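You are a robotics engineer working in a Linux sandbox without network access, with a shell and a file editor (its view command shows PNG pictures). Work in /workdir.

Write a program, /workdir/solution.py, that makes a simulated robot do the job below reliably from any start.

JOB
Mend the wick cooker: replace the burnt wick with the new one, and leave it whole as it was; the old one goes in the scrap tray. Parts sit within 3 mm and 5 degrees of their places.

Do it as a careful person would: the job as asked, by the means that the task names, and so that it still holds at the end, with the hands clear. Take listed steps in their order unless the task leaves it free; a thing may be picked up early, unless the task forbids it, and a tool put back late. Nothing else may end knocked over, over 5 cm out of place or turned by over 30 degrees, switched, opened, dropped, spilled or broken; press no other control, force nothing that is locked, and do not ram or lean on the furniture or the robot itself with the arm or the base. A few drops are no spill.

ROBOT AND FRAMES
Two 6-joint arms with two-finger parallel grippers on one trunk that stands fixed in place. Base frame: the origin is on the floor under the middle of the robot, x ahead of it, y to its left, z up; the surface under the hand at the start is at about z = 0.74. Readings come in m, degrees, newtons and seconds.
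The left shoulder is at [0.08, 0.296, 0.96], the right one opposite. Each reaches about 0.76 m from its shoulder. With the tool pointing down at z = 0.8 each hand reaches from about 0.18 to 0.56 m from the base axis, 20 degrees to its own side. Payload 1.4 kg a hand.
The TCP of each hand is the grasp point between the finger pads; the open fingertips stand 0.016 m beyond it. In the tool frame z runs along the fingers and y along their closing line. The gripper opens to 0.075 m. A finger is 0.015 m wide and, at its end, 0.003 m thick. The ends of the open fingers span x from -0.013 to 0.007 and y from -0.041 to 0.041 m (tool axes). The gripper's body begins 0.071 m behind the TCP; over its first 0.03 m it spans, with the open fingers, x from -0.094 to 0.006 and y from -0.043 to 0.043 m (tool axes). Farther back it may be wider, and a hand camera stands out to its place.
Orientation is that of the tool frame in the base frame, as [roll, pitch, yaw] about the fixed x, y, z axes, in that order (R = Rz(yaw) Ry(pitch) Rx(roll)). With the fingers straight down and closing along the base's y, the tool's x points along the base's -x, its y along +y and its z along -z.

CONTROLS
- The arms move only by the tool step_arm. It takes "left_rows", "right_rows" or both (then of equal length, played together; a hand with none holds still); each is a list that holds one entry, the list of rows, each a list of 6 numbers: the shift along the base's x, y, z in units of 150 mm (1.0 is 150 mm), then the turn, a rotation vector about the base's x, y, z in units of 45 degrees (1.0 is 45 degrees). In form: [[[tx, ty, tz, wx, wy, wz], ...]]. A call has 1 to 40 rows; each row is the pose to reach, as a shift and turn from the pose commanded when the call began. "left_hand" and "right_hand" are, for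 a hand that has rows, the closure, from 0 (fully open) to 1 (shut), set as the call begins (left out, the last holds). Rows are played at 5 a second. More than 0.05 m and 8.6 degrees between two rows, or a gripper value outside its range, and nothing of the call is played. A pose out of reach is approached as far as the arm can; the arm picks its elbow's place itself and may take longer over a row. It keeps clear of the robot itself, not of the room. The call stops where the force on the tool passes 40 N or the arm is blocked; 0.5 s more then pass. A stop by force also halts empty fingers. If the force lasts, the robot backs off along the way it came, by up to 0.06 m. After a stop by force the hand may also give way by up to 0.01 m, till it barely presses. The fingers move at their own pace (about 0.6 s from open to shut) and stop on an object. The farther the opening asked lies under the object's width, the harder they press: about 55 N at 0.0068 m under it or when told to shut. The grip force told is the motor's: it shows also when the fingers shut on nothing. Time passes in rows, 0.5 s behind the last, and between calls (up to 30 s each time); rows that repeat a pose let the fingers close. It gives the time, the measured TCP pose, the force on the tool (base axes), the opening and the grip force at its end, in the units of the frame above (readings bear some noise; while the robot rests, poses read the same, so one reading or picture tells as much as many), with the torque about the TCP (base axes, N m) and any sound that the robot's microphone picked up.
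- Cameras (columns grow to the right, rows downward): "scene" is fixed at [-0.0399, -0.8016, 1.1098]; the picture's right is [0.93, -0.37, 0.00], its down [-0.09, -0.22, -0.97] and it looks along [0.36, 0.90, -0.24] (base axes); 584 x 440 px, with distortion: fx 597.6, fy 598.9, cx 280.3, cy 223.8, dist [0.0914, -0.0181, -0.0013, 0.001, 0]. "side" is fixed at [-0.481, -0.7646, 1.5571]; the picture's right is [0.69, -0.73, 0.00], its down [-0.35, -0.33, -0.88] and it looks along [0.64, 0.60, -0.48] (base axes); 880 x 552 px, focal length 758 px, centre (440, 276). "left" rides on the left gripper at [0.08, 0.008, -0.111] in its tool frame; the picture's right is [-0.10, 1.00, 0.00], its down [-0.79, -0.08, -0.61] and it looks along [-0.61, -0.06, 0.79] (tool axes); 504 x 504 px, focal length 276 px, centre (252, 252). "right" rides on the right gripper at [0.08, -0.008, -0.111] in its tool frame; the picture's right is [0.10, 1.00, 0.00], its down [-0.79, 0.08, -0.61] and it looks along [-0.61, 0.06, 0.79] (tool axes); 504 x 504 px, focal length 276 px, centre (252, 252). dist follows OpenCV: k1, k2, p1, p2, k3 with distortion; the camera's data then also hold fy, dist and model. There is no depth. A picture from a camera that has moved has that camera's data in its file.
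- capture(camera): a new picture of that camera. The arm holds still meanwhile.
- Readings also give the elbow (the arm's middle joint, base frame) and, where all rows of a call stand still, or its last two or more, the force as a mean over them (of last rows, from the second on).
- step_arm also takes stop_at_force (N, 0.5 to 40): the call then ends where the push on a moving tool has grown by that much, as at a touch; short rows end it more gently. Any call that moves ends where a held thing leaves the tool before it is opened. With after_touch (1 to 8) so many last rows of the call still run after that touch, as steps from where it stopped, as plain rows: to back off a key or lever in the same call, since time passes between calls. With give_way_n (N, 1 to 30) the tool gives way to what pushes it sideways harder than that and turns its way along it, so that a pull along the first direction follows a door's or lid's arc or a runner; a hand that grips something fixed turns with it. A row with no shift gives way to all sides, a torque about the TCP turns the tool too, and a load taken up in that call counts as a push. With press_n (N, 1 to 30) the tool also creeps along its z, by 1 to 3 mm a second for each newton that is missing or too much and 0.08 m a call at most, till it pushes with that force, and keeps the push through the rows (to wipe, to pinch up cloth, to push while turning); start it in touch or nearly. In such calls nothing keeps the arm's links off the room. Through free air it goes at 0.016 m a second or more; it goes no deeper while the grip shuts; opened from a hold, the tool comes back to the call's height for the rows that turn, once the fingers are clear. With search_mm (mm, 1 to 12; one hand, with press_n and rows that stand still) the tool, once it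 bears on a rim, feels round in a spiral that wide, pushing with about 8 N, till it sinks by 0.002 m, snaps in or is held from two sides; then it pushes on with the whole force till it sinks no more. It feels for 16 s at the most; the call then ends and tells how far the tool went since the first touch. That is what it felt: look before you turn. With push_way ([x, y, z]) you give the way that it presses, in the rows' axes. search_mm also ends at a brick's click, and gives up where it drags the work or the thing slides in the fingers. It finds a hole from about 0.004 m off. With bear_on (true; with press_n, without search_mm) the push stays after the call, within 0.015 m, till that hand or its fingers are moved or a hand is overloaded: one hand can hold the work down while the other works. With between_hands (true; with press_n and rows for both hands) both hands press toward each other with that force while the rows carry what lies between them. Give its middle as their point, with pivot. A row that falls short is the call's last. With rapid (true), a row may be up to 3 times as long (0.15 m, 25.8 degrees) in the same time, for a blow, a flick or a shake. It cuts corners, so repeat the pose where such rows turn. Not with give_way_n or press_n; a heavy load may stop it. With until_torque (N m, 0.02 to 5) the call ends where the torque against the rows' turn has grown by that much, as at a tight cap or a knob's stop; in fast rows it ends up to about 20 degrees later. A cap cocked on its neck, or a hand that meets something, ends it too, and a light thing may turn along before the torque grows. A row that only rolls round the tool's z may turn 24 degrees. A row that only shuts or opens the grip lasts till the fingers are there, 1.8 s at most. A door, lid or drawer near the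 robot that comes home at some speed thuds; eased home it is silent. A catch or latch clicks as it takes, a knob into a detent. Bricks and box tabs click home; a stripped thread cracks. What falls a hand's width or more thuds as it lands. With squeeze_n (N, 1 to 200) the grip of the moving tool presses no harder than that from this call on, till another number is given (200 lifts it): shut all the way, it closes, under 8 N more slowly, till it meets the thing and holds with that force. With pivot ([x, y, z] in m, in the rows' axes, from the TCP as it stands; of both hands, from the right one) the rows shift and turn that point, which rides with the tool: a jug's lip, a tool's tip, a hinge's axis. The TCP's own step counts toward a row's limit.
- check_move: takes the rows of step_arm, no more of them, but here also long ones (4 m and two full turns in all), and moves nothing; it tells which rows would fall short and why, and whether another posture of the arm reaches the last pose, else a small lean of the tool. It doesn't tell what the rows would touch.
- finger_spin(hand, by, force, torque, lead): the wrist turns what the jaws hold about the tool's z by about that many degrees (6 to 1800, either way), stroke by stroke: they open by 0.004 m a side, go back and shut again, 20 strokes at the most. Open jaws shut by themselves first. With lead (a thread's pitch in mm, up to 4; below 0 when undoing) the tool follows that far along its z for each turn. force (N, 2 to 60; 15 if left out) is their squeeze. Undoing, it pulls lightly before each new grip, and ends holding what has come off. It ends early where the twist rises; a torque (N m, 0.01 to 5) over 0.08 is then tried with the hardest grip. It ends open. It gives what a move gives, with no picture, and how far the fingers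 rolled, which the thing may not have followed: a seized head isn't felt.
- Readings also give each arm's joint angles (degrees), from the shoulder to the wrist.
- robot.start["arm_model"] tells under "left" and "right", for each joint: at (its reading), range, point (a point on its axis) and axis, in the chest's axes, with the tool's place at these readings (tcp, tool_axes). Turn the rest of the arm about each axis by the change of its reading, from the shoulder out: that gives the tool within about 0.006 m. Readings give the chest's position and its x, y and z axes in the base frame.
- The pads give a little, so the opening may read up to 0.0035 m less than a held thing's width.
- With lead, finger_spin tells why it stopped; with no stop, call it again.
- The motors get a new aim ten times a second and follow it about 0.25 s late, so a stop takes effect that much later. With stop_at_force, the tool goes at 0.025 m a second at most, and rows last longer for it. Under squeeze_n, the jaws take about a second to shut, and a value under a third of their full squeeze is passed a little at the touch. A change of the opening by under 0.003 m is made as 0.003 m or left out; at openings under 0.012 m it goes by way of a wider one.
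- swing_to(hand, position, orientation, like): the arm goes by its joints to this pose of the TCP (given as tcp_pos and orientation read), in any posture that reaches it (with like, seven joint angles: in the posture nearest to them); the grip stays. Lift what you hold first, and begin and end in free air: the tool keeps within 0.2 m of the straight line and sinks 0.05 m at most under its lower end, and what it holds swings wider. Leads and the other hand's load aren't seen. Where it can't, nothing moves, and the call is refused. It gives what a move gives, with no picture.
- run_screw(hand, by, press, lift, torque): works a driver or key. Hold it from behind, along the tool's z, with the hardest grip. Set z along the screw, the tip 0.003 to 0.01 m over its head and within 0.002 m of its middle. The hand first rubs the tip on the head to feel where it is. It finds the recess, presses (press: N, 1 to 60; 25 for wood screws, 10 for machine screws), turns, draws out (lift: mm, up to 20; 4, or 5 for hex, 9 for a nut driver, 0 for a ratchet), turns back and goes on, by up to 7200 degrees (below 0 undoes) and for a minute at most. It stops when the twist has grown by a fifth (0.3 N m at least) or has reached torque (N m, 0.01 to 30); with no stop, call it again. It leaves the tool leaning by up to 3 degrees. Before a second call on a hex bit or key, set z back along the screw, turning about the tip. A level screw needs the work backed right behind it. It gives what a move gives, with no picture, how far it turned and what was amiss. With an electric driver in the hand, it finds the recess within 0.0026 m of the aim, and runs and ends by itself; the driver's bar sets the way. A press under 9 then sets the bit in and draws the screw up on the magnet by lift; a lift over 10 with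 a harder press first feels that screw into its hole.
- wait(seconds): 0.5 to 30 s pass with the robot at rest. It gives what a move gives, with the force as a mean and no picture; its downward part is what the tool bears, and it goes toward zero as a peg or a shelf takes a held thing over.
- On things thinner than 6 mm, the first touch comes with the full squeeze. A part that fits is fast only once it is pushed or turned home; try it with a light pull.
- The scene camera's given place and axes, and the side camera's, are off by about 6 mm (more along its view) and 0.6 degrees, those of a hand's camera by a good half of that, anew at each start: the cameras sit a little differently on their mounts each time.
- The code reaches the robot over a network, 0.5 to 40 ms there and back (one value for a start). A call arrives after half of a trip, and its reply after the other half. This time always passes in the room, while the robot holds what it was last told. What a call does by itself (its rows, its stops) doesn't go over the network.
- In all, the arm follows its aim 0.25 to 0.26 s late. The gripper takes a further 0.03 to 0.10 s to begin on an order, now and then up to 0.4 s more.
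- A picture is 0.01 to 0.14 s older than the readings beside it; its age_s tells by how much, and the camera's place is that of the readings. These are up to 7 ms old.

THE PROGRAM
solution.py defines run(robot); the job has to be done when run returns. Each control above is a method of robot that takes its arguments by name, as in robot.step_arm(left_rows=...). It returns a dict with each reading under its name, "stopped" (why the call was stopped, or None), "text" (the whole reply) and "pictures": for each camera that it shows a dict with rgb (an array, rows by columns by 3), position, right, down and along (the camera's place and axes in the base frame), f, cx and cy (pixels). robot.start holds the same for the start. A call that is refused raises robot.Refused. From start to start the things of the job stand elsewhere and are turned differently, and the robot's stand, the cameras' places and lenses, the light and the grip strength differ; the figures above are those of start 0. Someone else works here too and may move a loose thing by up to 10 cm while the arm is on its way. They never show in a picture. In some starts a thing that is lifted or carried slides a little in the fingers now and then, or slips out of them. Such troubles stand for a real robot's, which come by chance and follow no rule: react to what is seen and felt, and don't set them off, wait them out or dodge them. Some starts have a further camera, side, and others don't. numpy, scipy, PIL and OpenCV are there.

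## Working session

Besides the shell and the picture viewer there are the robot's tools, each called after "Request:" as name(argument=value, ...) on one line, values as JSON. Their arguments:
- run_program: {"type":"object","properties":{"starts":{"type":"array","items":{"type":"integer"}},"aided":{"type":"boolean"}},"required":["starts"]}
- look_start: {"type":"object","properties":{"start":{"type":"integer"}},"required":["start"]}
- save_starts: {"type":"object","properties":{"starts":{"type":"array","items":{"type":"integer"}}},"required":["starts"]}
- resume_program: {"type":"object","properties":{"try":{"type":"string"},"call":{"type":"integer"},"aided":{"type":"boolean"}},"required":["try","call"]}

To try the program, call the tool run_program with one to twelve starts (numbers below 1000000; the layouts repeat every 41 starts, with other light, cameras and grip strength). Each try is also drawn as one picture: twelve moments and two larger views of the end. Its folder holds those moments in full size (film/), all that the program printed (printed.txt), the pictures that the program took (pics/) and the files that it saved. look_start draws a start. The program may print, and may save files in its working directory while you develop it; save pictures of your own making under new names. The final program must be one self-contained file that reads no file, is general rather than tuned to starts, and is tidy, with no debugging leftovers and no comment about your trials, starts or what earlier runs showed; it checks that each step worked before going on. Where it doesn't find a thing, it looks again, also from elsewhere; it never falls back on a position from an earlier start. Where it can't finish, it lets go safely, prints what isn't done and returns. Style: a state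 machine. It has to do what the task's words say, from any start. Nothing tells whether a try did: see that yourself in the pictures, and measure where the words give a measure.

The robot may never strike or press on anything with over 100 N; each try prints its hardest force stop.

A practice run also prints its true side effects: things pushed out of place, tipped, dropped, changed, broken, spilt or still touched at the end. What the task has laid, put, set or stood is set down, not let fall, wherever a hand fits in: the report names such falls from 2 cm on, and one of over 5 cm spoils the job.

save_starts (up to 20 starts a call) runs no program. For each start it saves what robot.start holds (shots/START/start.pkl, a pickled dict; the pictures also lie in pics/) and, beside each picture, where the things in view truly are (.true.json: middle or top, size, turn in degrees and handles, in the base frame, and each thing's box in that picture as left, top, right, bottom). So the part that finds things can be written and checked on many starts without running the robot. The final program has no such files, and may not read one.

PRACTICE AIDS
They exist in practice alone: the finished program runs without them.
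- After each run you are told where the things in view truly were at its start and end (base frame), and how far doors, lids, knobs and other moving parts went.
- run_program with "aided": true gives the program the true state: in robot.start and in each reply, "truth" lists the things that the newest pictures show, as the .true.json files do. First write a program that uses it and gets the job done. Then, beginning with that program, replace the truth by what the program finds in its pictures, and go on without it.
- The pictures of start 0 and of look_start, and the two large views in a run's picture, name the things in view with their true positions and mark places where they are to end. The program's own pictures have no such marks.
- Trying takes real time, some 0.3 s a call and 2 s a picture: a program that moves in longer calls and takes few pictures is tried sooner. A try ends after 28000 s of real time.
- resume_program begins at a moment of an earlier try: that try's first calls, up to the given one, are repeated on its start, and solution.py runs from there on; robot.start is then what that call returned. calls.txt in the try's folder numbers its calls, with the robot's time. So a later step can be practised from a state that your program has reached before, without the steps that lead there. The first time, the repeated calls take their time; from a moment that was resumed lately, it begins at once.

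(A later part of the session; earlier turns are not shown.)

```bash
cd /workdir; cat src/50_scene.py src/60_plan.py
```

```text
# ---------------------------------------------------------------- what is where

GOOD_MATCH, FAIR_MATCH = 0.6, 0.45
STANDING = spread(0.02, 0.0003, 0.1, 15)
STEADY = spread(0.005, 0.0003, 0.1, 2)
SEATED = spread(0.003, 0.003, 2, 5)
HELD = spread(0.008, 0.006, 4, 4)


class TableMap:
    """The parts of the table that some picture has shown bare."""

    CELL = 0.005
    CORNER = np.array([0.05, -0.8])

    def __init__(self):
        x, y = np.meshgrid(np.arange(170), np.arange(320), indexing="ij")
        self.points = np.dstack([np.dstack([x, y]) * self.CELL + self.CORNER, np.full(x.shape, TABLE)])
        self.bare = np.zeros(x.shape, bool)
        self.barred = np.zeros(x.shape, bool)

    def within(self, centre, radius):
        return np.linalg.norm(self.points[..., :2] - centre[:2], axis=-1) < radius

    def add(self, view, cooker):
        """Takes in those table-like stretches of the picture that reach the cooker or what is known to be table."""
        pixels = view.project(self.points).round().astype(int)
        inside = view.inside(pixels) & (np.linalg.norm(self.points - view.eye, axis=-1) < 0.75)
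        labels = view.patches[pixels[..., 1] * inside, pixels[..., 0] * inside] * inside
        known = self.bare | self.within(cooker.place[:3, 3], 0.15)
        for label in np.unique(labels[known & (labels > 0)]):
            patch = labels == label
            if (patch & known).sum() > max(60, 0.04 * patch.sum()):
                self.bare |= patch

    def room(self, also_free=()):
        """For each cell, the distance to the nearest one that may be taken or beyond the table."""
        free = self.bare & ~self.barred
        for thing in also_free:
            free = free | self.within(thing.place[:3, 3], thing.radius + 0.03)
        return cv2.distanceTransform(np.pad(free, 1).astype(np.uint8), cv2.DIST_L2, 5)[1:-1, 1:-1] * self.CELL

    def cell(self, point):
        index = np.round((point[:2] - self.CORNER) / self.CELL).astype(int)
        return tuple(np.clip(index, 0, np.array(self.bare.shape) - 1))


class Scene:
    """The things of the job, and the ways to find them in pictures."""

    def __init__(self):
        self.cooker = Thing("cooker", cooker_shape(), is_green, ring_points(0.07, DECK + 0.0001))
        self.tray = Thing("scrap tray", tray_shape(), is_red, ring_points(0.045, TRAY_FLOOR + 0.0001))
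        self.support = Part("pan support", support_shape(), is_dark, ring_points(0.074, 0.0059),
                            pad=0.024, width=0.0064, opening=0.04, force=200,
                            seat=LEG_TOP, entry=PIN_TOP, clear=0.177, period=120)
        self.chimney = Part("chimney", chimney_shape(), is_brass, ring_points(0.003, 0.0991, 6),
                            pad=0.091, width=0.015, opening=0.04, force=200,
                            seat=DECK, entry=COLLAR_TOP, clear=0.127, period=120)
        self.burnt, self.fresh = (Part(name, wick_shape(), colour, ring_points(0.0255, 0.0501),
                                       pad=0.037, width=0.055, opening=OPEN, force=30,
                                       seat=DECK, entry=TUBE_TOP, clear=0.122, period=0)
                                  for name, colour in (("burnt wick", is_dark), ("new wick", is_pale)))
        self.parts = [self.support, self.chimney, self.burnt, self.fresh]
        self.things = [self.cooker, self.tray, *self.parts]
        for part in (self.support, self.chimney, self.burnt):
            part.parent, part.local = self.cooker, pose([0, 0, part.seat])
        self.table = TableMap()

    def look(self, arm):
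        return View(arm.picture(), arm, self.things)

    def held_by(self, arm):
        return next((part for part in self.parts if part.parent is arm), None)

    def standing(self):
        """The things whose places are known and that no hand holds."""
        return [thing for thing in self.things if thing.known and not isinstance(thing.parent, Arm)]

    @staticmethod
    def measure_mount(view):
        """How well the fingers in the picture matched, and where the camera sits on its hand by them."""
        arm = view.arm
        fingers = Thing("fingers", finger_edges(arm.opening, arm.side, inverse(arm.mount)))
        fingers.parent, fingers.local = arm, arm.mount
        view.things, view.hand = [fingers], None
        starts = [arm.mount @ pose([x, y, 0]) for x, y in itertools.product((-0.004, 0, 0.004), repeat=2)]
        fit = max((Fit(view, {fingers: spread(0.004, 0.004, 0.35, 0.35)}, MIDDLING, {fingers: start})
                   for start in starts), key=lambda fit: fit.quality)
        return fit.quality, arm.mount @ inverse(fit.result[1][0]) @ arm.mount

    @staticmethod
    def accept_best(fits):
        best = max((fit for fit in fits if fit.quality >= FAIR_MATCH), key=lambda fit: fit.score, default=None)
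        if best:
            best.accept()
        return best is not None

    def refit(self, view, free):
        """Measures things that should be about where they are believed to be."""
        fits = [Fit(view, free, NARROW), Fit(view, free, WIDE)]
        if max(fit.quality for fit in fits) < GOOD_MATCH:
            best = max(fits, key=lambda fit: fit.score)
            worst = min(free, key=best.matches.get)
            for step in np.vstack([np.diag(free[worst]), -np.diag(free[worst])]):
                if np.abs(step[:3]).max() > 0.002 or np.abs(step[3:]).max() > 0.03:
                    start = {worst: worst.relative(nudged(worst.place, step * np.repeat([0.7, 1.5], 3)))}
                    fits.append(Fit(view, free, WIDE[1:], start))
        return self.accept_best(fits)

    def find_cooker(self, view):
        cooker = self.cooker
        free = {cooker: spread(0.04, 0.0003, 0.1, 20)}
        turns = range(0, 120, 20)
        fits = [Fit(view, free, WIDE[:1] + WIDE, {cooker: guess @ pose(rotation=rot_z(turn))})
                for guess in colour_guesses(view, cooker, 0.095, 0.05) for turn in turns]
        before = cooker.local
        if not self.accept_best(fit for fit in fits if fit.shown > 0.7 and fit.score > FAIR_MATCH):
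            return False
        choices = [cooker.local @ pose(rotation=rot_z(turn)) for turn in (0, 120, 240)]
        if before is None:
            cooker.local = max(choices, key=lambda choice: self.knob_match(view, choice))
        else:
            cooker.local = min(choices, key=lambda choice: abs(wrap(turn_of(choice) - turn_of(before))))
        return True

    def knob_match(self, view, place):
        """How well one of the three turns that the legs allow puts the knob and the filler cap."""
        brass = np.vstack([ring_points(0.006, 0.0641, 6) + polar(0.0682, 31),
                           ring_points(0.007, 0, 6)[:, [0, 2, 1]] + [0, -0.107, 0.0623]])
        self.cooker.local = place
        colours = view.sample(view.project(apply(place, brass)))
        return view.match(self.cooker) + 0.05 * is_brass(colours, view.white).mean()

    def find_tray(self, view):
        tray = self.tray
        fits = [Fit(view, {tray: STANDING}, WIDE, {tray: guess @ pose(rotation=rot_z(turn))})
                for guess in colour_guesses(view, tray, 0.068, 0.028) for turn in range(0, 180, 30)]
        return self.accept_best(fit for fit in fits if fit.shown > 0.7)

    def find_part(self, view, part, centre, radius):
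        """Searches the table around the centre."""
        parent, part.parent = part.parent, None
        rests = [pose(rotation=rot_z(turn)) for turn in range(0, max(part.period, 1), 10)]
        fits = [Fit(view, {part: STANDING}, MIDDLING, {part: guess})
                for guess in outline_guesses(view, part, rests, centre, radius)]
        if self.accept_best(fit for fit in fits if fit.shown > 0.7 and fit.quality > 0.52):
            return True
        part.parent = parent
        return False

    def find(self, view, thing, centre, radius):
        if thing is self.cooker:
            return self.find_cooker(view)
        if thing is self.tray:
            return self.find_tray(view)
        return self.find_part(view, thing, centre, radius)


# ---------------------------------------------------------------- planning

Goal = collections.namedtuple("Goal", "cost parent place any_turn")
Plan = collections.namedtuple("Plan", "cost arm grasp parent place")

LEANS = (20, 25, 15, 30, 10, 35, 40, 45, 50)
SWINGS = (0, 20, -20, 40, -40, 60, -60)
HOVER = 0.055           # the hand waits this far above a grasp
MARGIN = 0.018          # the room kept when crossing
CRUISE = TABLE + 0.21   # the empty hand crosses the table no lower


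class Planner:
    """Chooses arms, grasps, spots and ways that are within reach and clear of everything known."""

    def __init__(self, scene, arms):
        self.scene, self.arms = scene, arms
        self.camera, self.trunk = camera_shape(), trunk_shape()

    def clearance(self, tool, opening, load=None, ignore=None):
        movers = [(hand_shape(round(opening, 3)), tool), (self.camera, tool)]
        if load:
            movers.append((load.shape, tool @ load.local))
        fixed = [(thing.shape, thing.place) for thing in self.scene.standing() if thing is not ignore]
        return min(min(apply(place, shape.cloud)[:, 2].min() - TABLE,
                       *(gap(shape, place, *other) for other in fixed + [(self.trunk, np.eye(4))]))
                   for shape, place in movers)

    def effort(self, arm, tool, part, rise, on_cooker):
        """The cost of working at this pose of the tool and of rising from it; infinite where it can't be done."""
        low = arm.joints(tool) if arm.distance_to(tool[:3, 3]) < 0.7 else None
        high = None if low is None else arm.joints(shifted(tool, rise * UP), low)
        if high is None:
            return np.inf
        elbow = np.degrees(min(low[2], high[2]))
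        room = min(self.clearance(shifted(tool, z * UP), part.opening, ignore=part) for z in (0, rise / 2, rise))
        if elbow < 36 or room < 0.005:
            return np.inf
        cost = (max(55 - elbow, 0) / 14) ** 2 + (max(0.016 - room, 0) / 0.006) ** 2
        if on_cooker and part is not self.scene.support:
            behind = heading_of(tool) + 180 - turn_of(self.scene.cooker.place)
            cost += max(1 - min(abs(wrap(behind - leg)) for leg in LEG_ANGLES) / 30, 0)
        return cost

    def grasps(self, arm, part):
        """Ways to pinch the part, each with its cost."""
        if part.parent is arm:
            return [(0.0, inverse(part.local))]
        ahead = arm.heading_to(part.place[:3, 3]) - turn_of(part.place)
        if part is self.scene.support:
            ways = [(bar + back, along) for bar in BAR_ANGLES for back, along in ((0, 0.022), (180, -0.026))]
        else:
            ways = [(ahead + swing, 0.0) for swing in SWINGS]
        return [(((lean - 20) / 10) ** 2 + (wrap(heading - ahead) / 35) ** 2, part.grasp(heading, lean, along))
                for heading, along in ways for lean in LEANS if abs(wrap(heading - ahead)) < 80]

    def choose(self, part, goals):
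        """The cheapest way for one arm to bring the part to one of the goals, or None."""
        cooker, options = self.scene.cooker, []
        for arm in [part.parent] if isinstance(part.parent, Arm) else self.arms:
            for (cost, grasp), goal in itertools.product(self.grasps(arm, part), goals(arm)):
                ahead = arm.heading_to(goal.place[:3, 3]) - heading_of(grasp)
                for turn in [ahead + swing for swing in SWINGS] if goal.any_turn else [turn_of(goal.place)]:
                    options.append((cost + goal.cost + (wrap(turn - ahead) / 35) ** 2, arm, grasp, goal, turn))
        efforts = {}

        def effort(arm, place, grasp, parent):
            tool = place @ grasp
            key = arm.side, (tool.round(3) + 0.0).tobytes()
            if key not in efforts:
                rise = max(HOVER, part.clear - part.seat) + 0.01 if parent is cooker else HOVER
                efforts[key] = self.effort(arm, tool, part, rise, parent is cooker)
            return efforts[key]

        best = None
        for cost, arm, grasp, goal, turn in sorted(options, key=lambda option: option[0]):
            if best and cost >= best.cost:
                break
            if part.parent is not arm:
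                cost += effort(arm, part.place, grasp, part.parent)
            if cost < (best.cost if best else np.inf):
                place = pose(goal.place[:3, 3], rot_z(turn)) if goal.any_turn else goal.place
                cost += effort(arm, place, grasp, goal.parent)
                if cost < (best.cost if best else np.inf):
                    best = Plan(cost, arm, grasp, goal.parent, place)
        return best

    def seats(self, part):
        """The part's place on the cooker, turned as it was if at all possible."""
        cooker = self.scene.cooker
        turns = range(0, 360, part.period or 360)
        goals = [Goal(12.0 * (turn > 0), cooker, cooker.place @ pose(part.seat * UP, rot_z(part.turn + turn)),
                      not part.period) for turn in turns]
        return lambda arm: goals

    def tray_spots(self, _):
        tray = self.scene.tray
        goals = [Goal((x / 0.02) ** 2 + (y / 0.01) ** 2, tray, tray.place @ pose([x, y, TRAY_FLOOR]), True)
                 for x in (-0.025, 0, 0.025) for y in (-0.01, 0, 0.01)]
        return lambda arm: goals

    def table_spots(self, part, onward=None):
        """Free spots of the table: out of the way, or handy for bringing the part on to the given point."""
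        scene = self.scene
        points = scene.table.points[::3, ::3].reshape(-1, 3)
        room = scene.table.room()[::3, ::3].ravel() + 0.008
        for thing in scene.standing():
            if thing is not part:
                room = np.minimum(room, np.linalg.norm((points - thing.place[:3, 3])[:, :2], axis=1) - thing.radius)
        points, room = points[room > part.radius + 0.018], room[room > part.radius + 0.018] - part.radius

        def away(centre):
            return np.linalg.norm((points - centre)[:, :2], axis=1)

        def strain(distance):
            return (np.maximum(distance - 0.49, 0) / 0.05) ** 2 + (np.maximum(0.33 - distance, 0) / 0.04) ** 2

        cost = (np.maximum(0.05 - room, 0) / 0.02) ** 2 + away(part.place[:3, 3]) / 0.15
        if onward is None:
            for thing in (scene.tray, scene.fresh):
                if thing.known and thing.parent is None and thing is not part:
                    cost += (np.maximum(0.22 + part.radius - away(thing.place[:3, 3]), 0) / 0.05) ** 2
        else:
            cost += np.min([strain(np.maximum(away(arm.chain.points[0]), arm.distance_to(onward) + 0.03))
                            for arm in self.arms], axis=0)

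        @functools.cache
        def goals(arm):
            total = cost + strain(away(arm.chain.points[0]))
            spots = best_apart([(-total[k], pose(points[k])) for k in np.argsort(total)[:150]], 8, 0.035)
            return [Goal(total[away(spot[:3, 3]).argmin()], None, spot, True) for spot in spots]

        return goals

    def outlook(self, point, swing=0, arms=None):
        """An arm and a pose of its tool from which its camera has the point well in view, or None."""
        for arm in sorted(arms or self.arms, key=lambda arm: arm.distance_to(point)):
            for lean, distance in itertools.product((10, 20, 30, 0, 40), (0.34, 0.4, 0.46)):
                heading = arm.heading_to(point) + swing
                turn = tool_rotation(heading, lean)
                eye = point - distance * tool_rotation(heading, lean + 17)[:, 2]
                tool = pose(eye - turn @ arm.mount[:3, 3], turn)
                fits = tool[2, 3] > TABLE + 0.17 and arm.distance_to(tool[:3, 3]) > 0.2 and arm.joints(tool) is not None
                if fits and self.clearance(tool, arm.opening, self.scene.held_by(arm)) > 0.025:
                    return arm, tool
        return None

    def raised(self, arm, tool, height, near):
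        """Joint angles for the pose lifted to the height, and drawn in as far as reach demands."""
        inward = -polar(1, arm.heading_to(tool[:3, 3]))
        for pull in np.arange(0, 0.25, 0.02):
            q = arm.joints(shifted(tool, max(height - tool[2, 3], 0) * UP + pull * inward), near)
            if q is not None:
                return q
        return None

    def route(self, arm, target):
        """The lowest safe way to the pose, as joint angles for a rise, a crossing and a descent; or None."""
        load, end = self.scene.held_by(arm), arm.joints(target)
        if end is None:
            return None
        pace = 0.02 if load else 0.03
        ends = [min(self.clearance(tool, arm.opening, load) - 0.003, MARGIN) for tool in (arm.place, target)]
        lowest = min(arm.place[2, 3], target[2, 3])
        if not load and np.linalg.norm((target - arm.place)[:2, 3]) > 0.06:
            lowest = max(lowest, CRUISE)
        room = self.scene.table.room(self.scene.standing())

        def safe(q, needed):
            tool = arm.chain.forward(q)[0]
            if load:
                foot = (tool @ load.local)[:3, 3]
                between = min(np.linalg.norm((tool - stop)[:2, 3]) for stop in (arm.place, target)) > 0.07
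                if between and foot[2] < TABLE + 0.16 and room[self.scene.table.cell(foot)] < load.radius / 2:
                    return False
            return self.clearance(tool, arm.opening, load) >= needed

        for margin, height in itertools.product((MARGIN, MARGIN / 2), np.arange(lowest, max(lowest, 1.04) + 0.001, 0.01)):
            stops = [arm.q, self.raised(arm, arm.place, height, arm.q), self.raised(arm, target, height, end), end]
            if any(q is None for q in stops):
                continue
            legs = []
            for k, (a, b, needed) in enumerate(zip(stops, stops[1:], (ends[0], margin, ends[1]))):
                if np.abs(b - a).max() > 0.003:
                    leg = arm.line(arm.chain.forward(b)[0], pace, a) if load or k != 1 else arm.arc(a, b, pace)
                    if not leg or not all(safe(q, needed) for q in leg):
                        break
                    legs.append(leg)
            else:
                return legs
        return None
```

```bash
cd /workdir; cat src/70_skills.py src/80_job.py dev.py lib.py mk.sh sub.py; ls runs
```

```text
# ---------------------------------------------------------------- handling

class Hands:
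    """Looking, picking, setting down and seating, each checked by a picture."""

    def __init__(self, robot):
        self.arms = [Arm(robot, "left"), Arm(robot, "right")]
        self.scene = Scene()
        self.planner = Planner(self.scene, self.arms)

    # ---- getting about

    def travel(self, arm, target):
        legs = self.planner.route(arm, target)
        if legs is None:
            raise Trouble(f"the {arm.side} hand has no clear way")
        for leg in legs:
            arm.follow(leg)
            end = arm.chain.forward(leg[-1])[0]
            for _ in range(3):
                if leg is not legs[-1] and arm.miss(end) > 0.006:
                    arm.move(end)

    @staticmethod
    def lookout(arm, inward):
        """A high pose near the shoulder, turned toward the other arm by so many degrees."""
        heading = inward if arm.side == "right" else -inward
        return pose([*(arm.chain.points[0] + polar(0.26, heading))[:2], 1.03], tool_rotation(heading, 12))

    def rest(self, arm):
        target = self.lookout(arm, -45)
        if np.linalg.norm((target - arm.place)[:3, 3]) > 0.04:
            self.travel(arm, target)

    def make_way_for(self, arm):
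        for other in self.arms:
            if other is not arm:
                self.rest(other)

    # ---- seeing

    def look(self, arm):
        return self.scene.look(arm)

    def measure(self, arm, thing):
        """Measures a thing, with what carries it and what the hand holds, from where the hand is."""
        scene, view = self.scene, self.look(arm)
        base, load = thing.lineage()[-1], scene.held_by(arm)
        free = {base: STANDING}
        if thing is not base:
            free[thing] = SEATED
        if load:
            free[load] = HELD
        if scene.refit(view, free):
            scene.table.add(view, scene.cooker)
            return view
        if load:
            self.check_load(arm, view)
        if scene.find(view, base, base.place[:3, 3], 0.14) and scene.refit(view, free):
            return view
        if not scene.refit(view, {base: STANDING}):
            thing = base
        self.lose(thing)
        raise Trouble(f"the {thing.name} isn't where it was")

    @staticmethod
    def lose(thing):
        thing.last_seen = thing.place[:3, 3]
        thing.parent, thing.local = None, None

    def check_load(self, arm, view=None):
        """Measures how the part lies in the fingers."""
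        part = self.scene.held_by(arm)
        if abs(arm.opening - part.width) > 0.004:
            raise Trouble(f"the {part.name} isn't between the fingers")
        if not self.scene.refit(view or self.look(arm), {part: HELD}):
            raise Trouble(f"the {part.name} doesn't show in the hand")

    def search(self, thing):
        """Looks for a thing, first where it was last seen and then all over the table."""
        scene, spot = self.scene, thing.last_seen
        looks = []
        if spot is not None:
            spot = np.r_[spot[:2], TABLE + 0.03]
            looks = [self.planner.outlook(spot, swing, [arm]) for swing in (0, 40, -40)
                     for arm in sorted(self.arms, key=lambda arm: arm.distance_to(spot))]
        looks += [(arm, self.lookout(arm, inward)) for arm in self.arms for inward in (-20, 10, 35, 60)]
        for arm, tool in filter(None, looks):
            if scene.held_by(arm):
                continue
            self.make_way_for(arm)
            self.travel(arm, tool)
            if scene.find(self.look(arm), thing, (0.45, 0.0), 0.7):
                return
        raise Trouble(f"the {thing.name} can't be found")

    # ---- taking and leaving

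    def pick(self, arm, part, grasp):
        self.make_way_for(arm)
        planned = part.place
        self.travel(arm, shifted(planned @ grasp, HOVER * UP))
        arm.grip(part.opening)
        self.measure(arm, part)
        if np.linalg.norm((part.place - planned)[:3, 3]) > 0.03:
            raise Trouble(f"the {part.name} has been moved")
        for height, within in ((0.028, 0.003), (0.0, 0.0015)):
            arm.move(shifted(part.place @ grasp, height * UP), 0.008)
            for _ in range(3):
                arm.settle(shifted(part.place @ grasp, height * UP), within)
                self.measure(arm, part)
                if arm.miss(shifted(part.place @ grasp, height * UP)) < within + 0.001:
                    break
            if arm.miss(shifted(part.place @ grasp, height * UP)) > 0.006:
                raise Trouble(f"the fingers don't get around the {part.name}")
        on_cooker = part.parent is self.scene.cooker
        if on_cooker and not part.moved:
            part.turn = turn_of(part.local)
        rise = part.clear - part.local[2, 3] if on_cooker else 0.03
        arm.grip(0, part.force, rows=8)
        part.put(part.place, arm)
        part.moved = True
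        self.check_load(arm)
        foot = arm.place
        for height in sorted({0.012, 0.024, rise}):
            arm.move(shifted(foot, height * UP), 0.004)
        self.check_load(arm)

    def lower(self, arm, tool_at, height, depth):
        """Lowers the load to the given height and on till it is borne, at most by depth. True if it is."""
        for reach in np.arange(0.004, depth + 0.001, 0.004):
            target = tool_at(height - reach)
            arm.move(target, 0.004, free=False)
            if arm.place[2, 3] - target[2, 3] > 0.0055:
                return True
        return False

    def release(self, arm, part, parent):
        arm.grip(part.opening, part.force)
        part.put(part.place, parent)
        arm.move(shifted(arm.place, HOVER * UP), 0.008)

    def set_down(self, arm, part, parent, place):
        """Stands the held part on the table or in the tray."""
        local = place if parent is None else inverse(parent.place) @ place

        def tool_at(height):
            return shifted(local if parent is None else parent.place @ local, height * UP) @ inverse(part.local)

        hover = 0.02 if parent is None else TRAY_SIZE[2] + 0.022
        self.travel(arm, tool_at(hover))
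        if parent is None:
            self.check_load(arm)
        else:
            self.measure(arm, parent)
            self.travel(arm, tool_at(hover))
        arm.move(tool_at(0.012), 0.006)
        if not self.lower(arm, tool_at, 0.0, 0.024):
            self.scene.table.barred |= self.scene.table.within(place[:3, 3], 0.05)
            raise Trouble(f"nothing bears the {part.name} there")
        self.release(arm, part, parent)
        part.local = pose([*part.local[:2, 3], local[2, 3]], rot_z(turn_of(part.local)))
        self.measure(arm, part)

    def seat(self, arm, part, place):
        """Lines the held part up over its seat by the camera, eases it in and lowers it home."""
        cooker = self.scene.cooker
        turn = rot_z(turn_of(inverse(cooker.place) @ place))

        def tool_at(height):
            return cooker.place @ pose(height * UP, turn) @ inverse(part.local)

        def offset():
            return inverse(cooker.place) @ part.place

        def line_up(height, within):
            for _ in range(5):
                arm.settle(tool_at(height), within, part.local[:3, 3])
                self.measure(arm, cooker)
                if arm.miss(tool_at(height), part.local[:3, 3]) < within + 0.0004:
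                    return

        self.travel(arm, tool_at(part.clear))
        self.measure(arm, cooker)
        self.travel(arm, tool_at(part.clear))
        if part.clear - part.entry > 0.03:
            line_up(part.clear - 0.01, 0.002)
        arm.move(tool_at(part.entry + 0.009), 0.006)
        self.measure(arm, cooker)
        line_up(part.entry + 0.004, 0.0007)
        for _ in range(7):
            height = offset()[2, 3]
            if height < part.entry - 0.005:
                break
            arm.pulse(arm.chain.solve(tool_at(height - 0.0025), arm.q)[0] - arm.q, free=height > part.entry + 0.003)
        self.measure(arm, cooker)
        if offset()[2, 3] > part.entry - 0.003:
            raise Trouble(f"the {part.name} doesn't enter its seat")
        for extra in (0.002, 0.005, 0.009):
            arm.move(tool_at(part.seat - extra), 0.004, free=False)
            self.measure(arm, cooker)
            if offset()[2, 3] < part.seat + 0.0012:
                break
        else:
            if offset()[2, 3] > part.seat + 0.004:
                raise Trouble(f"the {part.name} doesn't go home")
        self.release(arm, part, cooker)
        part.local = pose(part.seat * UP, turn)
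        self.measure(arm, part)

    def bring(self, part, goals, onward=None):
        """Takes the part to one of the goals, or, where that is out of easy reach, a stage toward the point onward."""
        planner = self.planner
        plan = planner.choose(part, goals(part))
        if onward is not None and (plan is None or plan.cost > 4.5) and part.stages < 3:
            stage = planner.choose(part, planner.table_spots(part, onward))
            if stage and (plan is None or stage.cost + 2 < plan.cost):
                plan, part.stages = stage, part.stages + 1
        if plan is None and isinstance(part.parent, Arm):
            plan = planner.choose(part, planner.table_spots(part))
        if plan is None:
            raise Trouble(f"there is no way to move the {part.name}")
        if part.parent is not plan.arm:
            self.pick(plan.arm, part, plan.grasp)
        if plan.parent is self.scene.cooker:
            self.seat(plan.arm, part, plan.place)
        else:
            self.set_down(plan.arm, part, plan.parent, plan.place)

    def recover(self):
        """After a trouble: finds out what the hands hold and takes them up and out of harm's way."""
        for arm in self.arms:
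            part = self.scene.held_by(arm)
            if part:
                arm.grip(0, part.force)
                try:
                    self.check_load(arm)
                except Trouble:
                    self.lose(part)
                    arm.grip(part.opening)
            low = part.place[2, 3] < TABLE + part.clear if part and part.known else arm.place[2, 3] < CRUISE
            path = low and arm.line(shifted(arm.place, 0.04 * UP), 0.006)
            if path:
                arm.follow(path, free=False)


# ---------------------------------------------------------------- the job

class Job:
    """The state machine. Each state does one step and names the next."""

    TRIES = 8

    def __init__(self, robot):
        self.robot = robot
        self.hands = Hands(robot)
        self.scene, self.planner = self.hands.scene, self.hands.planner

    def run(self):
        state, troubles = self.prepare, collections.Counter()
        while state:
            try:
                state = state()
            except (Trouble, self.robot.Refused) as trouble:
                print(f"{state.__name__}: {trouble}")
                troubles[state.__name__] += 1
                with contextlib.suppress(Trouble, self.robot.Refused):
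                    self.hands.recover()
                if troubles[state.__name__] >= self.TRIES:
                    state = None if state == self.give_up else self.give_up

    def prepare(self):
        """Takes both arms aside and finds where each camera sits on its hand."""
        for arm in self.hands.arms:
            mounts = [self.scene.measure_mount(self.hands.look(arm))]
            self.hands.rest(arm)
            mounts.append(self.scene.measure_mount(self.hands.look(arm)))
            arm.mount = max(mounts, key=lambda mount: mount[0])[1]
            arm.grip(0.01)
        return self.survey

    def survey(self):
        """Finds the cooker, the tray, the new wick and the free table, and calibrates both arms on the cooker."""
        hands, scene = self.hands, self.scene
        for arm, turns in zip(hands.arms, ((20, 55, -15), (40, 5))):
            hands.make_way_for(arm)
            for inward in turns:
                hands.travel(arm, hands.lookout(arm, inward))
                view = hands.look(arm)
                in_view = [thing for thing in scene.standing() if thing.parent is None and view.shown(thing) > 0.4]
                if in_view:
                    scene.refit(view, dict.fromkeys(in_view, STEADY))
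                for thing in (scene.cooker, scene.tray, scene.fresh):
                    if not thing.known:
                        scene.find(view, thing, (0.45, 0.0), 0.7)
                if scene.cooker.known:
                    scene.table.add(view, scene.cooker)
        return self.lift_support

    def require(self, *things):
        """Makes sure that the places of these things and of the cooker are known."""
        for thing in (self.scene.cooker, *things):
            if not thing.known:
                self.hands.search(thing)

    def park(self, part):
        self.require(self.scene.tray, self.scene.fresh, part)
        while part.parent is not None:
            self.hands.bring(part, self.planner.table_spots)

    def deliver(self, part, home, goals):
        self.require(home, part)
        while part.parent is not home:
            self.hands.bring(part, goals, home.place[:3, 3])

    def lift_support(self):
        self.park(self.scene.support)
        return self.lift_chimney

    def lift_chimney(self):
        self.park(self.scene.chimney)
        return self.scrap_burnt_wick

    def scrap_burnt_wick(self):
        self.deliver(self.scene.burnt, self.scene.tray, self.planner.tray_spots)
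        return self.fit_new_wick

    def fit_new_wick(self):
        self.deliver(self.scene.fresh, self.scene.cooker, self.planner.seats)
        return self.fit_chimney

    def fit_chimney(self):
        self.deliver(self.scene.chimney, self.scene.cooker, self.planner.seats)
        return self.fit_support

    def fit_support(self):
        self.deliver(self.scene.support, self.scene.cooker, self.planner.seats)
        return self.withdraw

    def withdraw(self):
        for arm in self.hands.arms:
            self.hands.rest(arm)
        print("The cooker has its new wick and is whole again; the burnt wick is in the scrap tray.")

    def give_up(self):
        print("Not done")


def run(robot):
    Job(robot).run()


# ======== development logging
import pickle as _pk, time as _tm, traceback as _tb
np.set_printoptions(suppress=True,precision=1,linewidth=200,formatter={'float':lambda x:'%.1f'%x})
_K=np.repeat([1e3,57.3],3); _L=open('log.txt','w'); _views=[]; _st={'n':0,'t':0,'t0':_tm.time()}
def _log(*a): print(f"[{_st['n']} {_st['t']:.0f}s]",*a,file=_L,flush=True)
def _wrap(cls,name,before=None,after=None):
    f=getattr(cls,name); static=isinstance(cls.__dict__[name],staticmethod)
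    def g(*a,**k):
        c=before(*a,**k) if before else None
        r=f(*a,**k)
        if after: after(r,c,*a,**k)
        return r
    g.__name__=name; setattr(cls,name,staticmethod(g) if static else g)
def _snap(things): return [(t.name,None if t.parent is None else getattr(t.parent,'name','arm_'+getattr(t.parent,'side','')),t.local) for t in things]
def _look(v,c,sc,arm):
    _views.append(dict(call=_st['n'],side=arm.side,reading=arm.reading,offsets=arm.offsets,doubt=arm.doubt,mount=arm.mount,opening=arm.opening,things=_snap(sc.things),focal=v.focal,centre=v.centre)); v.rec=_views[-1]; _st['sc']=sc
    _log('LOOK',len(_views)-1,arm.side,arm.place[:3,3]*1e3)
_wrap(Scene,'look',after=_look)
def _acc(r,c,f):
    v=f.view; v.rec['after']=(v.arm.offsets,_snap(v.things)); out=[]
    for t,p in zip(f.free,c):
        s=f'{t.name} q{f.matches[t]:.2f}'+('' if p is None else f' d{difference(t.local,p)*_K}' )
        if t.parent is None: s+=f' at{t.place[:2,3]*1e3} {turn_of(t.place):.1f}'
        elif isinstance(t.parent,Arm) and _st['sc'].cooker in f.free: o=inverse(_st['sc'].cooker.place)@t.place; s+=f' REL{o[:3,3]*1e3} tilt{tilt_of(o):.1f} turn{turn_of(o):.1f}'
        elif isinstance(t.parent,Arm): s+=f' z{(t.place[2,3]-TABLE)*1e3:.1f} tilt{tilt_of(t.place):.1f}'
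        else: s+=f' loc{t.local[:3,3]*1e3} tilt{tilt_of(t.local):.1f} turn{turn_of(t.local):.1f}'
        out.append(s)
    _log('   fit',' | '.join(out),'off',np.degrees(v.arm.offsets))
_wrap(Fit,'accept',lambda f:[t.local for t in f.free],_acc)
def _ab(r,c,fits):
    if not r: _log('   nofit',[(round(f.quality,2),round(f.score,2)) for f in fits][:8])
_oab=Scene.accept_best
def _accept_best(fits):
    fits=list(fits); r=_oab(fits); _ab(r,None,fits); return r
Scene.accept_best=staticmethod(_accept_best)
_wrap(Scene,'measure_mount',after=lambda r,c,v:_log('   mount',round(r[0],2),difference(r[1],v.arm.mount)*_K))
_wrap(Arm,'follow',lambda a,p,free=True:a.q,lambda r,c,a,p,free=True:_log('  follow',a.side[0],len(p),'' if free else 'contact','err',difference(a.place,a.chain.forward(p[-1])[0])[:3]*1e3,'jerr',np.degrees(a.q-p[-1])*10,'run',np.degrees(p[-1]-c)))
_pul=[]; _calls=[]
_wrap(Arm,'pulse',lambda a,ch,free=True:(a.q,a.place,a.breakaway.copy()),lambda r,c,a,ch,free=True:(_pul.append((a.side,ch,a.q-c[0],c[2],free,c[0],a.play.copy())),_st.get('in') or _log('  pulse want',(a.jacobian@ch)[:3]*1e3,'got',difference(a.place,c[1])[:3]*1e3)))
_wrap(Arm,'settle',lambda a,T,w,point=(0,0,0),tries=10:(_st.__setitem__('in',1),_st['n'],a.miss(T,point)),lambda r,c,a,*x,**k:(_st.__setitem__('in',0),_log(f'  settle {c[2]*1e3:.1f}->{r*1e3:.1f} in {_st["n"]-c[1]}')))
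_wrap(Arm,'grip',after=lambda r,c,a,o,*x,**k:_log('  grip',a.side[0],o,'->',a.opening))
def _pl(p,c,pl,part,goals):
    if p is None: return _log(' plan',part.name,'NONE')
    T=p.place@p.grasp; _log(' plan',part.name,p.arm.side,f'cost {p.cost:.1f} lean {180-tilt_of(T):.0f} swing {wrap(heading_of(T)-p.arm.heading_to(T[:3,3])):.0f} to',getattr(p.parent,'name','table'),p.place[:3,3]*1e3)
_wrap(Planner,'choose',after=_pl)
for _n in('pick','set_down','seat','search','recover'): _wrap(Hands,_n,lambda h,*a,_n=_n,**k:_log('==',_n,*[getattr(x,'name',getattr(x,'side','')) for x in a]))
_ti=Trouble.__init__
def _tinit(s,m): _ti(s,m); _log('!!TROUBLE',m)
Trouble.__init__=_tinit
class _R:
    def __init__(s,r): s.r=r; s.start=r.start; s.Refused=r.Refused
    def __getattr__(s,n):
        def g(**k):
            _st['n']+=1
            try: r=getattr(s.r,n)(**k)
            except s.r.Refused as e: _log('!!REFUSED',e); raise
            _st['t']=r.get('time_s') or _st['t']
            if n!='capture': _calls.append((_st['n'],k,{a:b for a,b in r.items() if a!='pictures'},[(p.name,p.parent.side) for p in _st['sc'].parts if isinstance(p.parent,Arm)]))
            txt=[l for l in r['text'].split('\n') if any(w in l.lower() for w in('sound','heard','short','thud','click'))]
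            if txt or r.get('stopped'): _log('!!TEXT',r.get('stopped'),txt)
            return r
        return g
def run(robot):
    job=Job(_R(robot))
    try: job.run()
    except Exception: _tb.print_exc(file=_L); print(_tb.format_exc()[-600:])
    finally:
        print('calls',_st['n'],'looks',len(_views),'robot s',_st['t'],'real s',round(_tm.time()-_st['t0']),'cpu',round(_tm.process_time()))
        _pk.dump(dict(views=_views,pulses=_pul,calls=_calls,bare=job.scene.table.bare,start={k:v for k,v in robot.start.items() if k not in('pictures','truth')}),open('rec.pkl','wb')); _L.flush()
import glob,pickle,json,time,sys
for _f in sorted(glob.glob('/workdir/src/*.py')): exec(compile(open(_f).read(),_f,'exec'))
from mont import montage,crop
np.set_printoptions(suppress=True,precision=2,linewidth=180)
K=np.repeat([1e3,57.3],3)
class Fake:
    def __init__(s,n): s.start=pickle.load(open(f'/workdir/shots/{n}/start.pkl','rb'))
    def capture(s,camera): return s.start
def truth(s):
    T={}
    for f in glob.glob(f'/workdir/shots/{s}/pics/*.true.json'):
        for t in json.load(open(f))['things']: T[t['name']]=t
    return T
def draw(view,s=1,g=.7,col=((0,255,255),(255,0,255),(255,255,0),(0,255,0),(255,128,0),(0,0,255))):
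    im=(255*(view.rgb[:,:,::-1]/255.)**g).astype(np.uint8); im=cv2.resize(im,None,fx=s,fy=s,interpolation=cv2.INTER_CUBIC)
    for k,t in enumerate(view.things):
        if not t.known: continue
        for p in view.outline(t)[1]: cv2.circle(im,tuple(np.round(((p+.5)*s-.5)*16).astype(int)),10,col[k%6],-1,cv2.LINE_AA,4)
    return im
from PIL import Image
class Rep:
    """Rebuilds scene and arms of a recorded run at look k."""
    def __init__(s,run):
        s.dir=glob.glob(f'/workdir/runs/{run}*')[0]; s.rec=pickle.load(open(s.dir+'/rec.pkl','rb')); s.start=s.rec['start']
        s.hands=Hands(s); s.scene=s.hands.scene; s.planner=s.hands.planner; s.scene.table.bare=s.rec['bare']
        s.pics=sorted(glob.glob(s.dir+'/pics/*.png'))
    def at(s,k,after=True):
        for j in range(k+1):
            v=s.rec['views'][j]; arm=s.hands.arms[v['side']=='right']
            arm.reading,arm.doubt,arm.mount,arm.opening=v['reading'],v['doubt'],v['mount'],v['opening']
            off,snap=v['after'] if (after or j<k) and 'after' in v and j>3 else (v['offsets'],v['things'])
            arm.calibrate(off)
        names={t.name:t for t in s.scene.things}; names.update({'arm_left':s.hands.arms[0],'arm_right':s.hands.arms[1],None:None})
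        for n,p,l in snap:
            if n in names: names[n].parent,names[n].local=names[p],l
        s.arm=arm; s.v=v
        return arm
    def file(s,k):
        v=s.rec['views'][k]
        return [p for p in s.pics if not p.split('/')[-1].startswith('000_')][k]
    def view(s,k,after=True):
        arm=s.at(k,after); v=s.v
        return View(dict(rgb=np.array(Image.open(s.file(k))),f=v['focal'],cx=v['centre'][0]+.5,cy=v['centre'][1]+.5),arm,s.scene.things)
#!/bin/sh
cd /workdir; cat src/*.py > solution.py; [ "$1" = final ] || cat dev.py >> solution.py; python3 -c "import ast;ast.parse(open('solution.py').read())"; wc -l solution.py
def sub(f,a,b):
    f='/workdir/src/'+f if not f.startswith('/') else f
    s=open(f).read(); assert s.count(a)==1,(f,a,s.count(a)); open(f,'w').write(s.replace(a,b))
004_start0
005_start4
005_start8
006_start8
007_start8
008_start8
009_start8
010_start43
010_start44
010_start54
010_start62
011_start44
```

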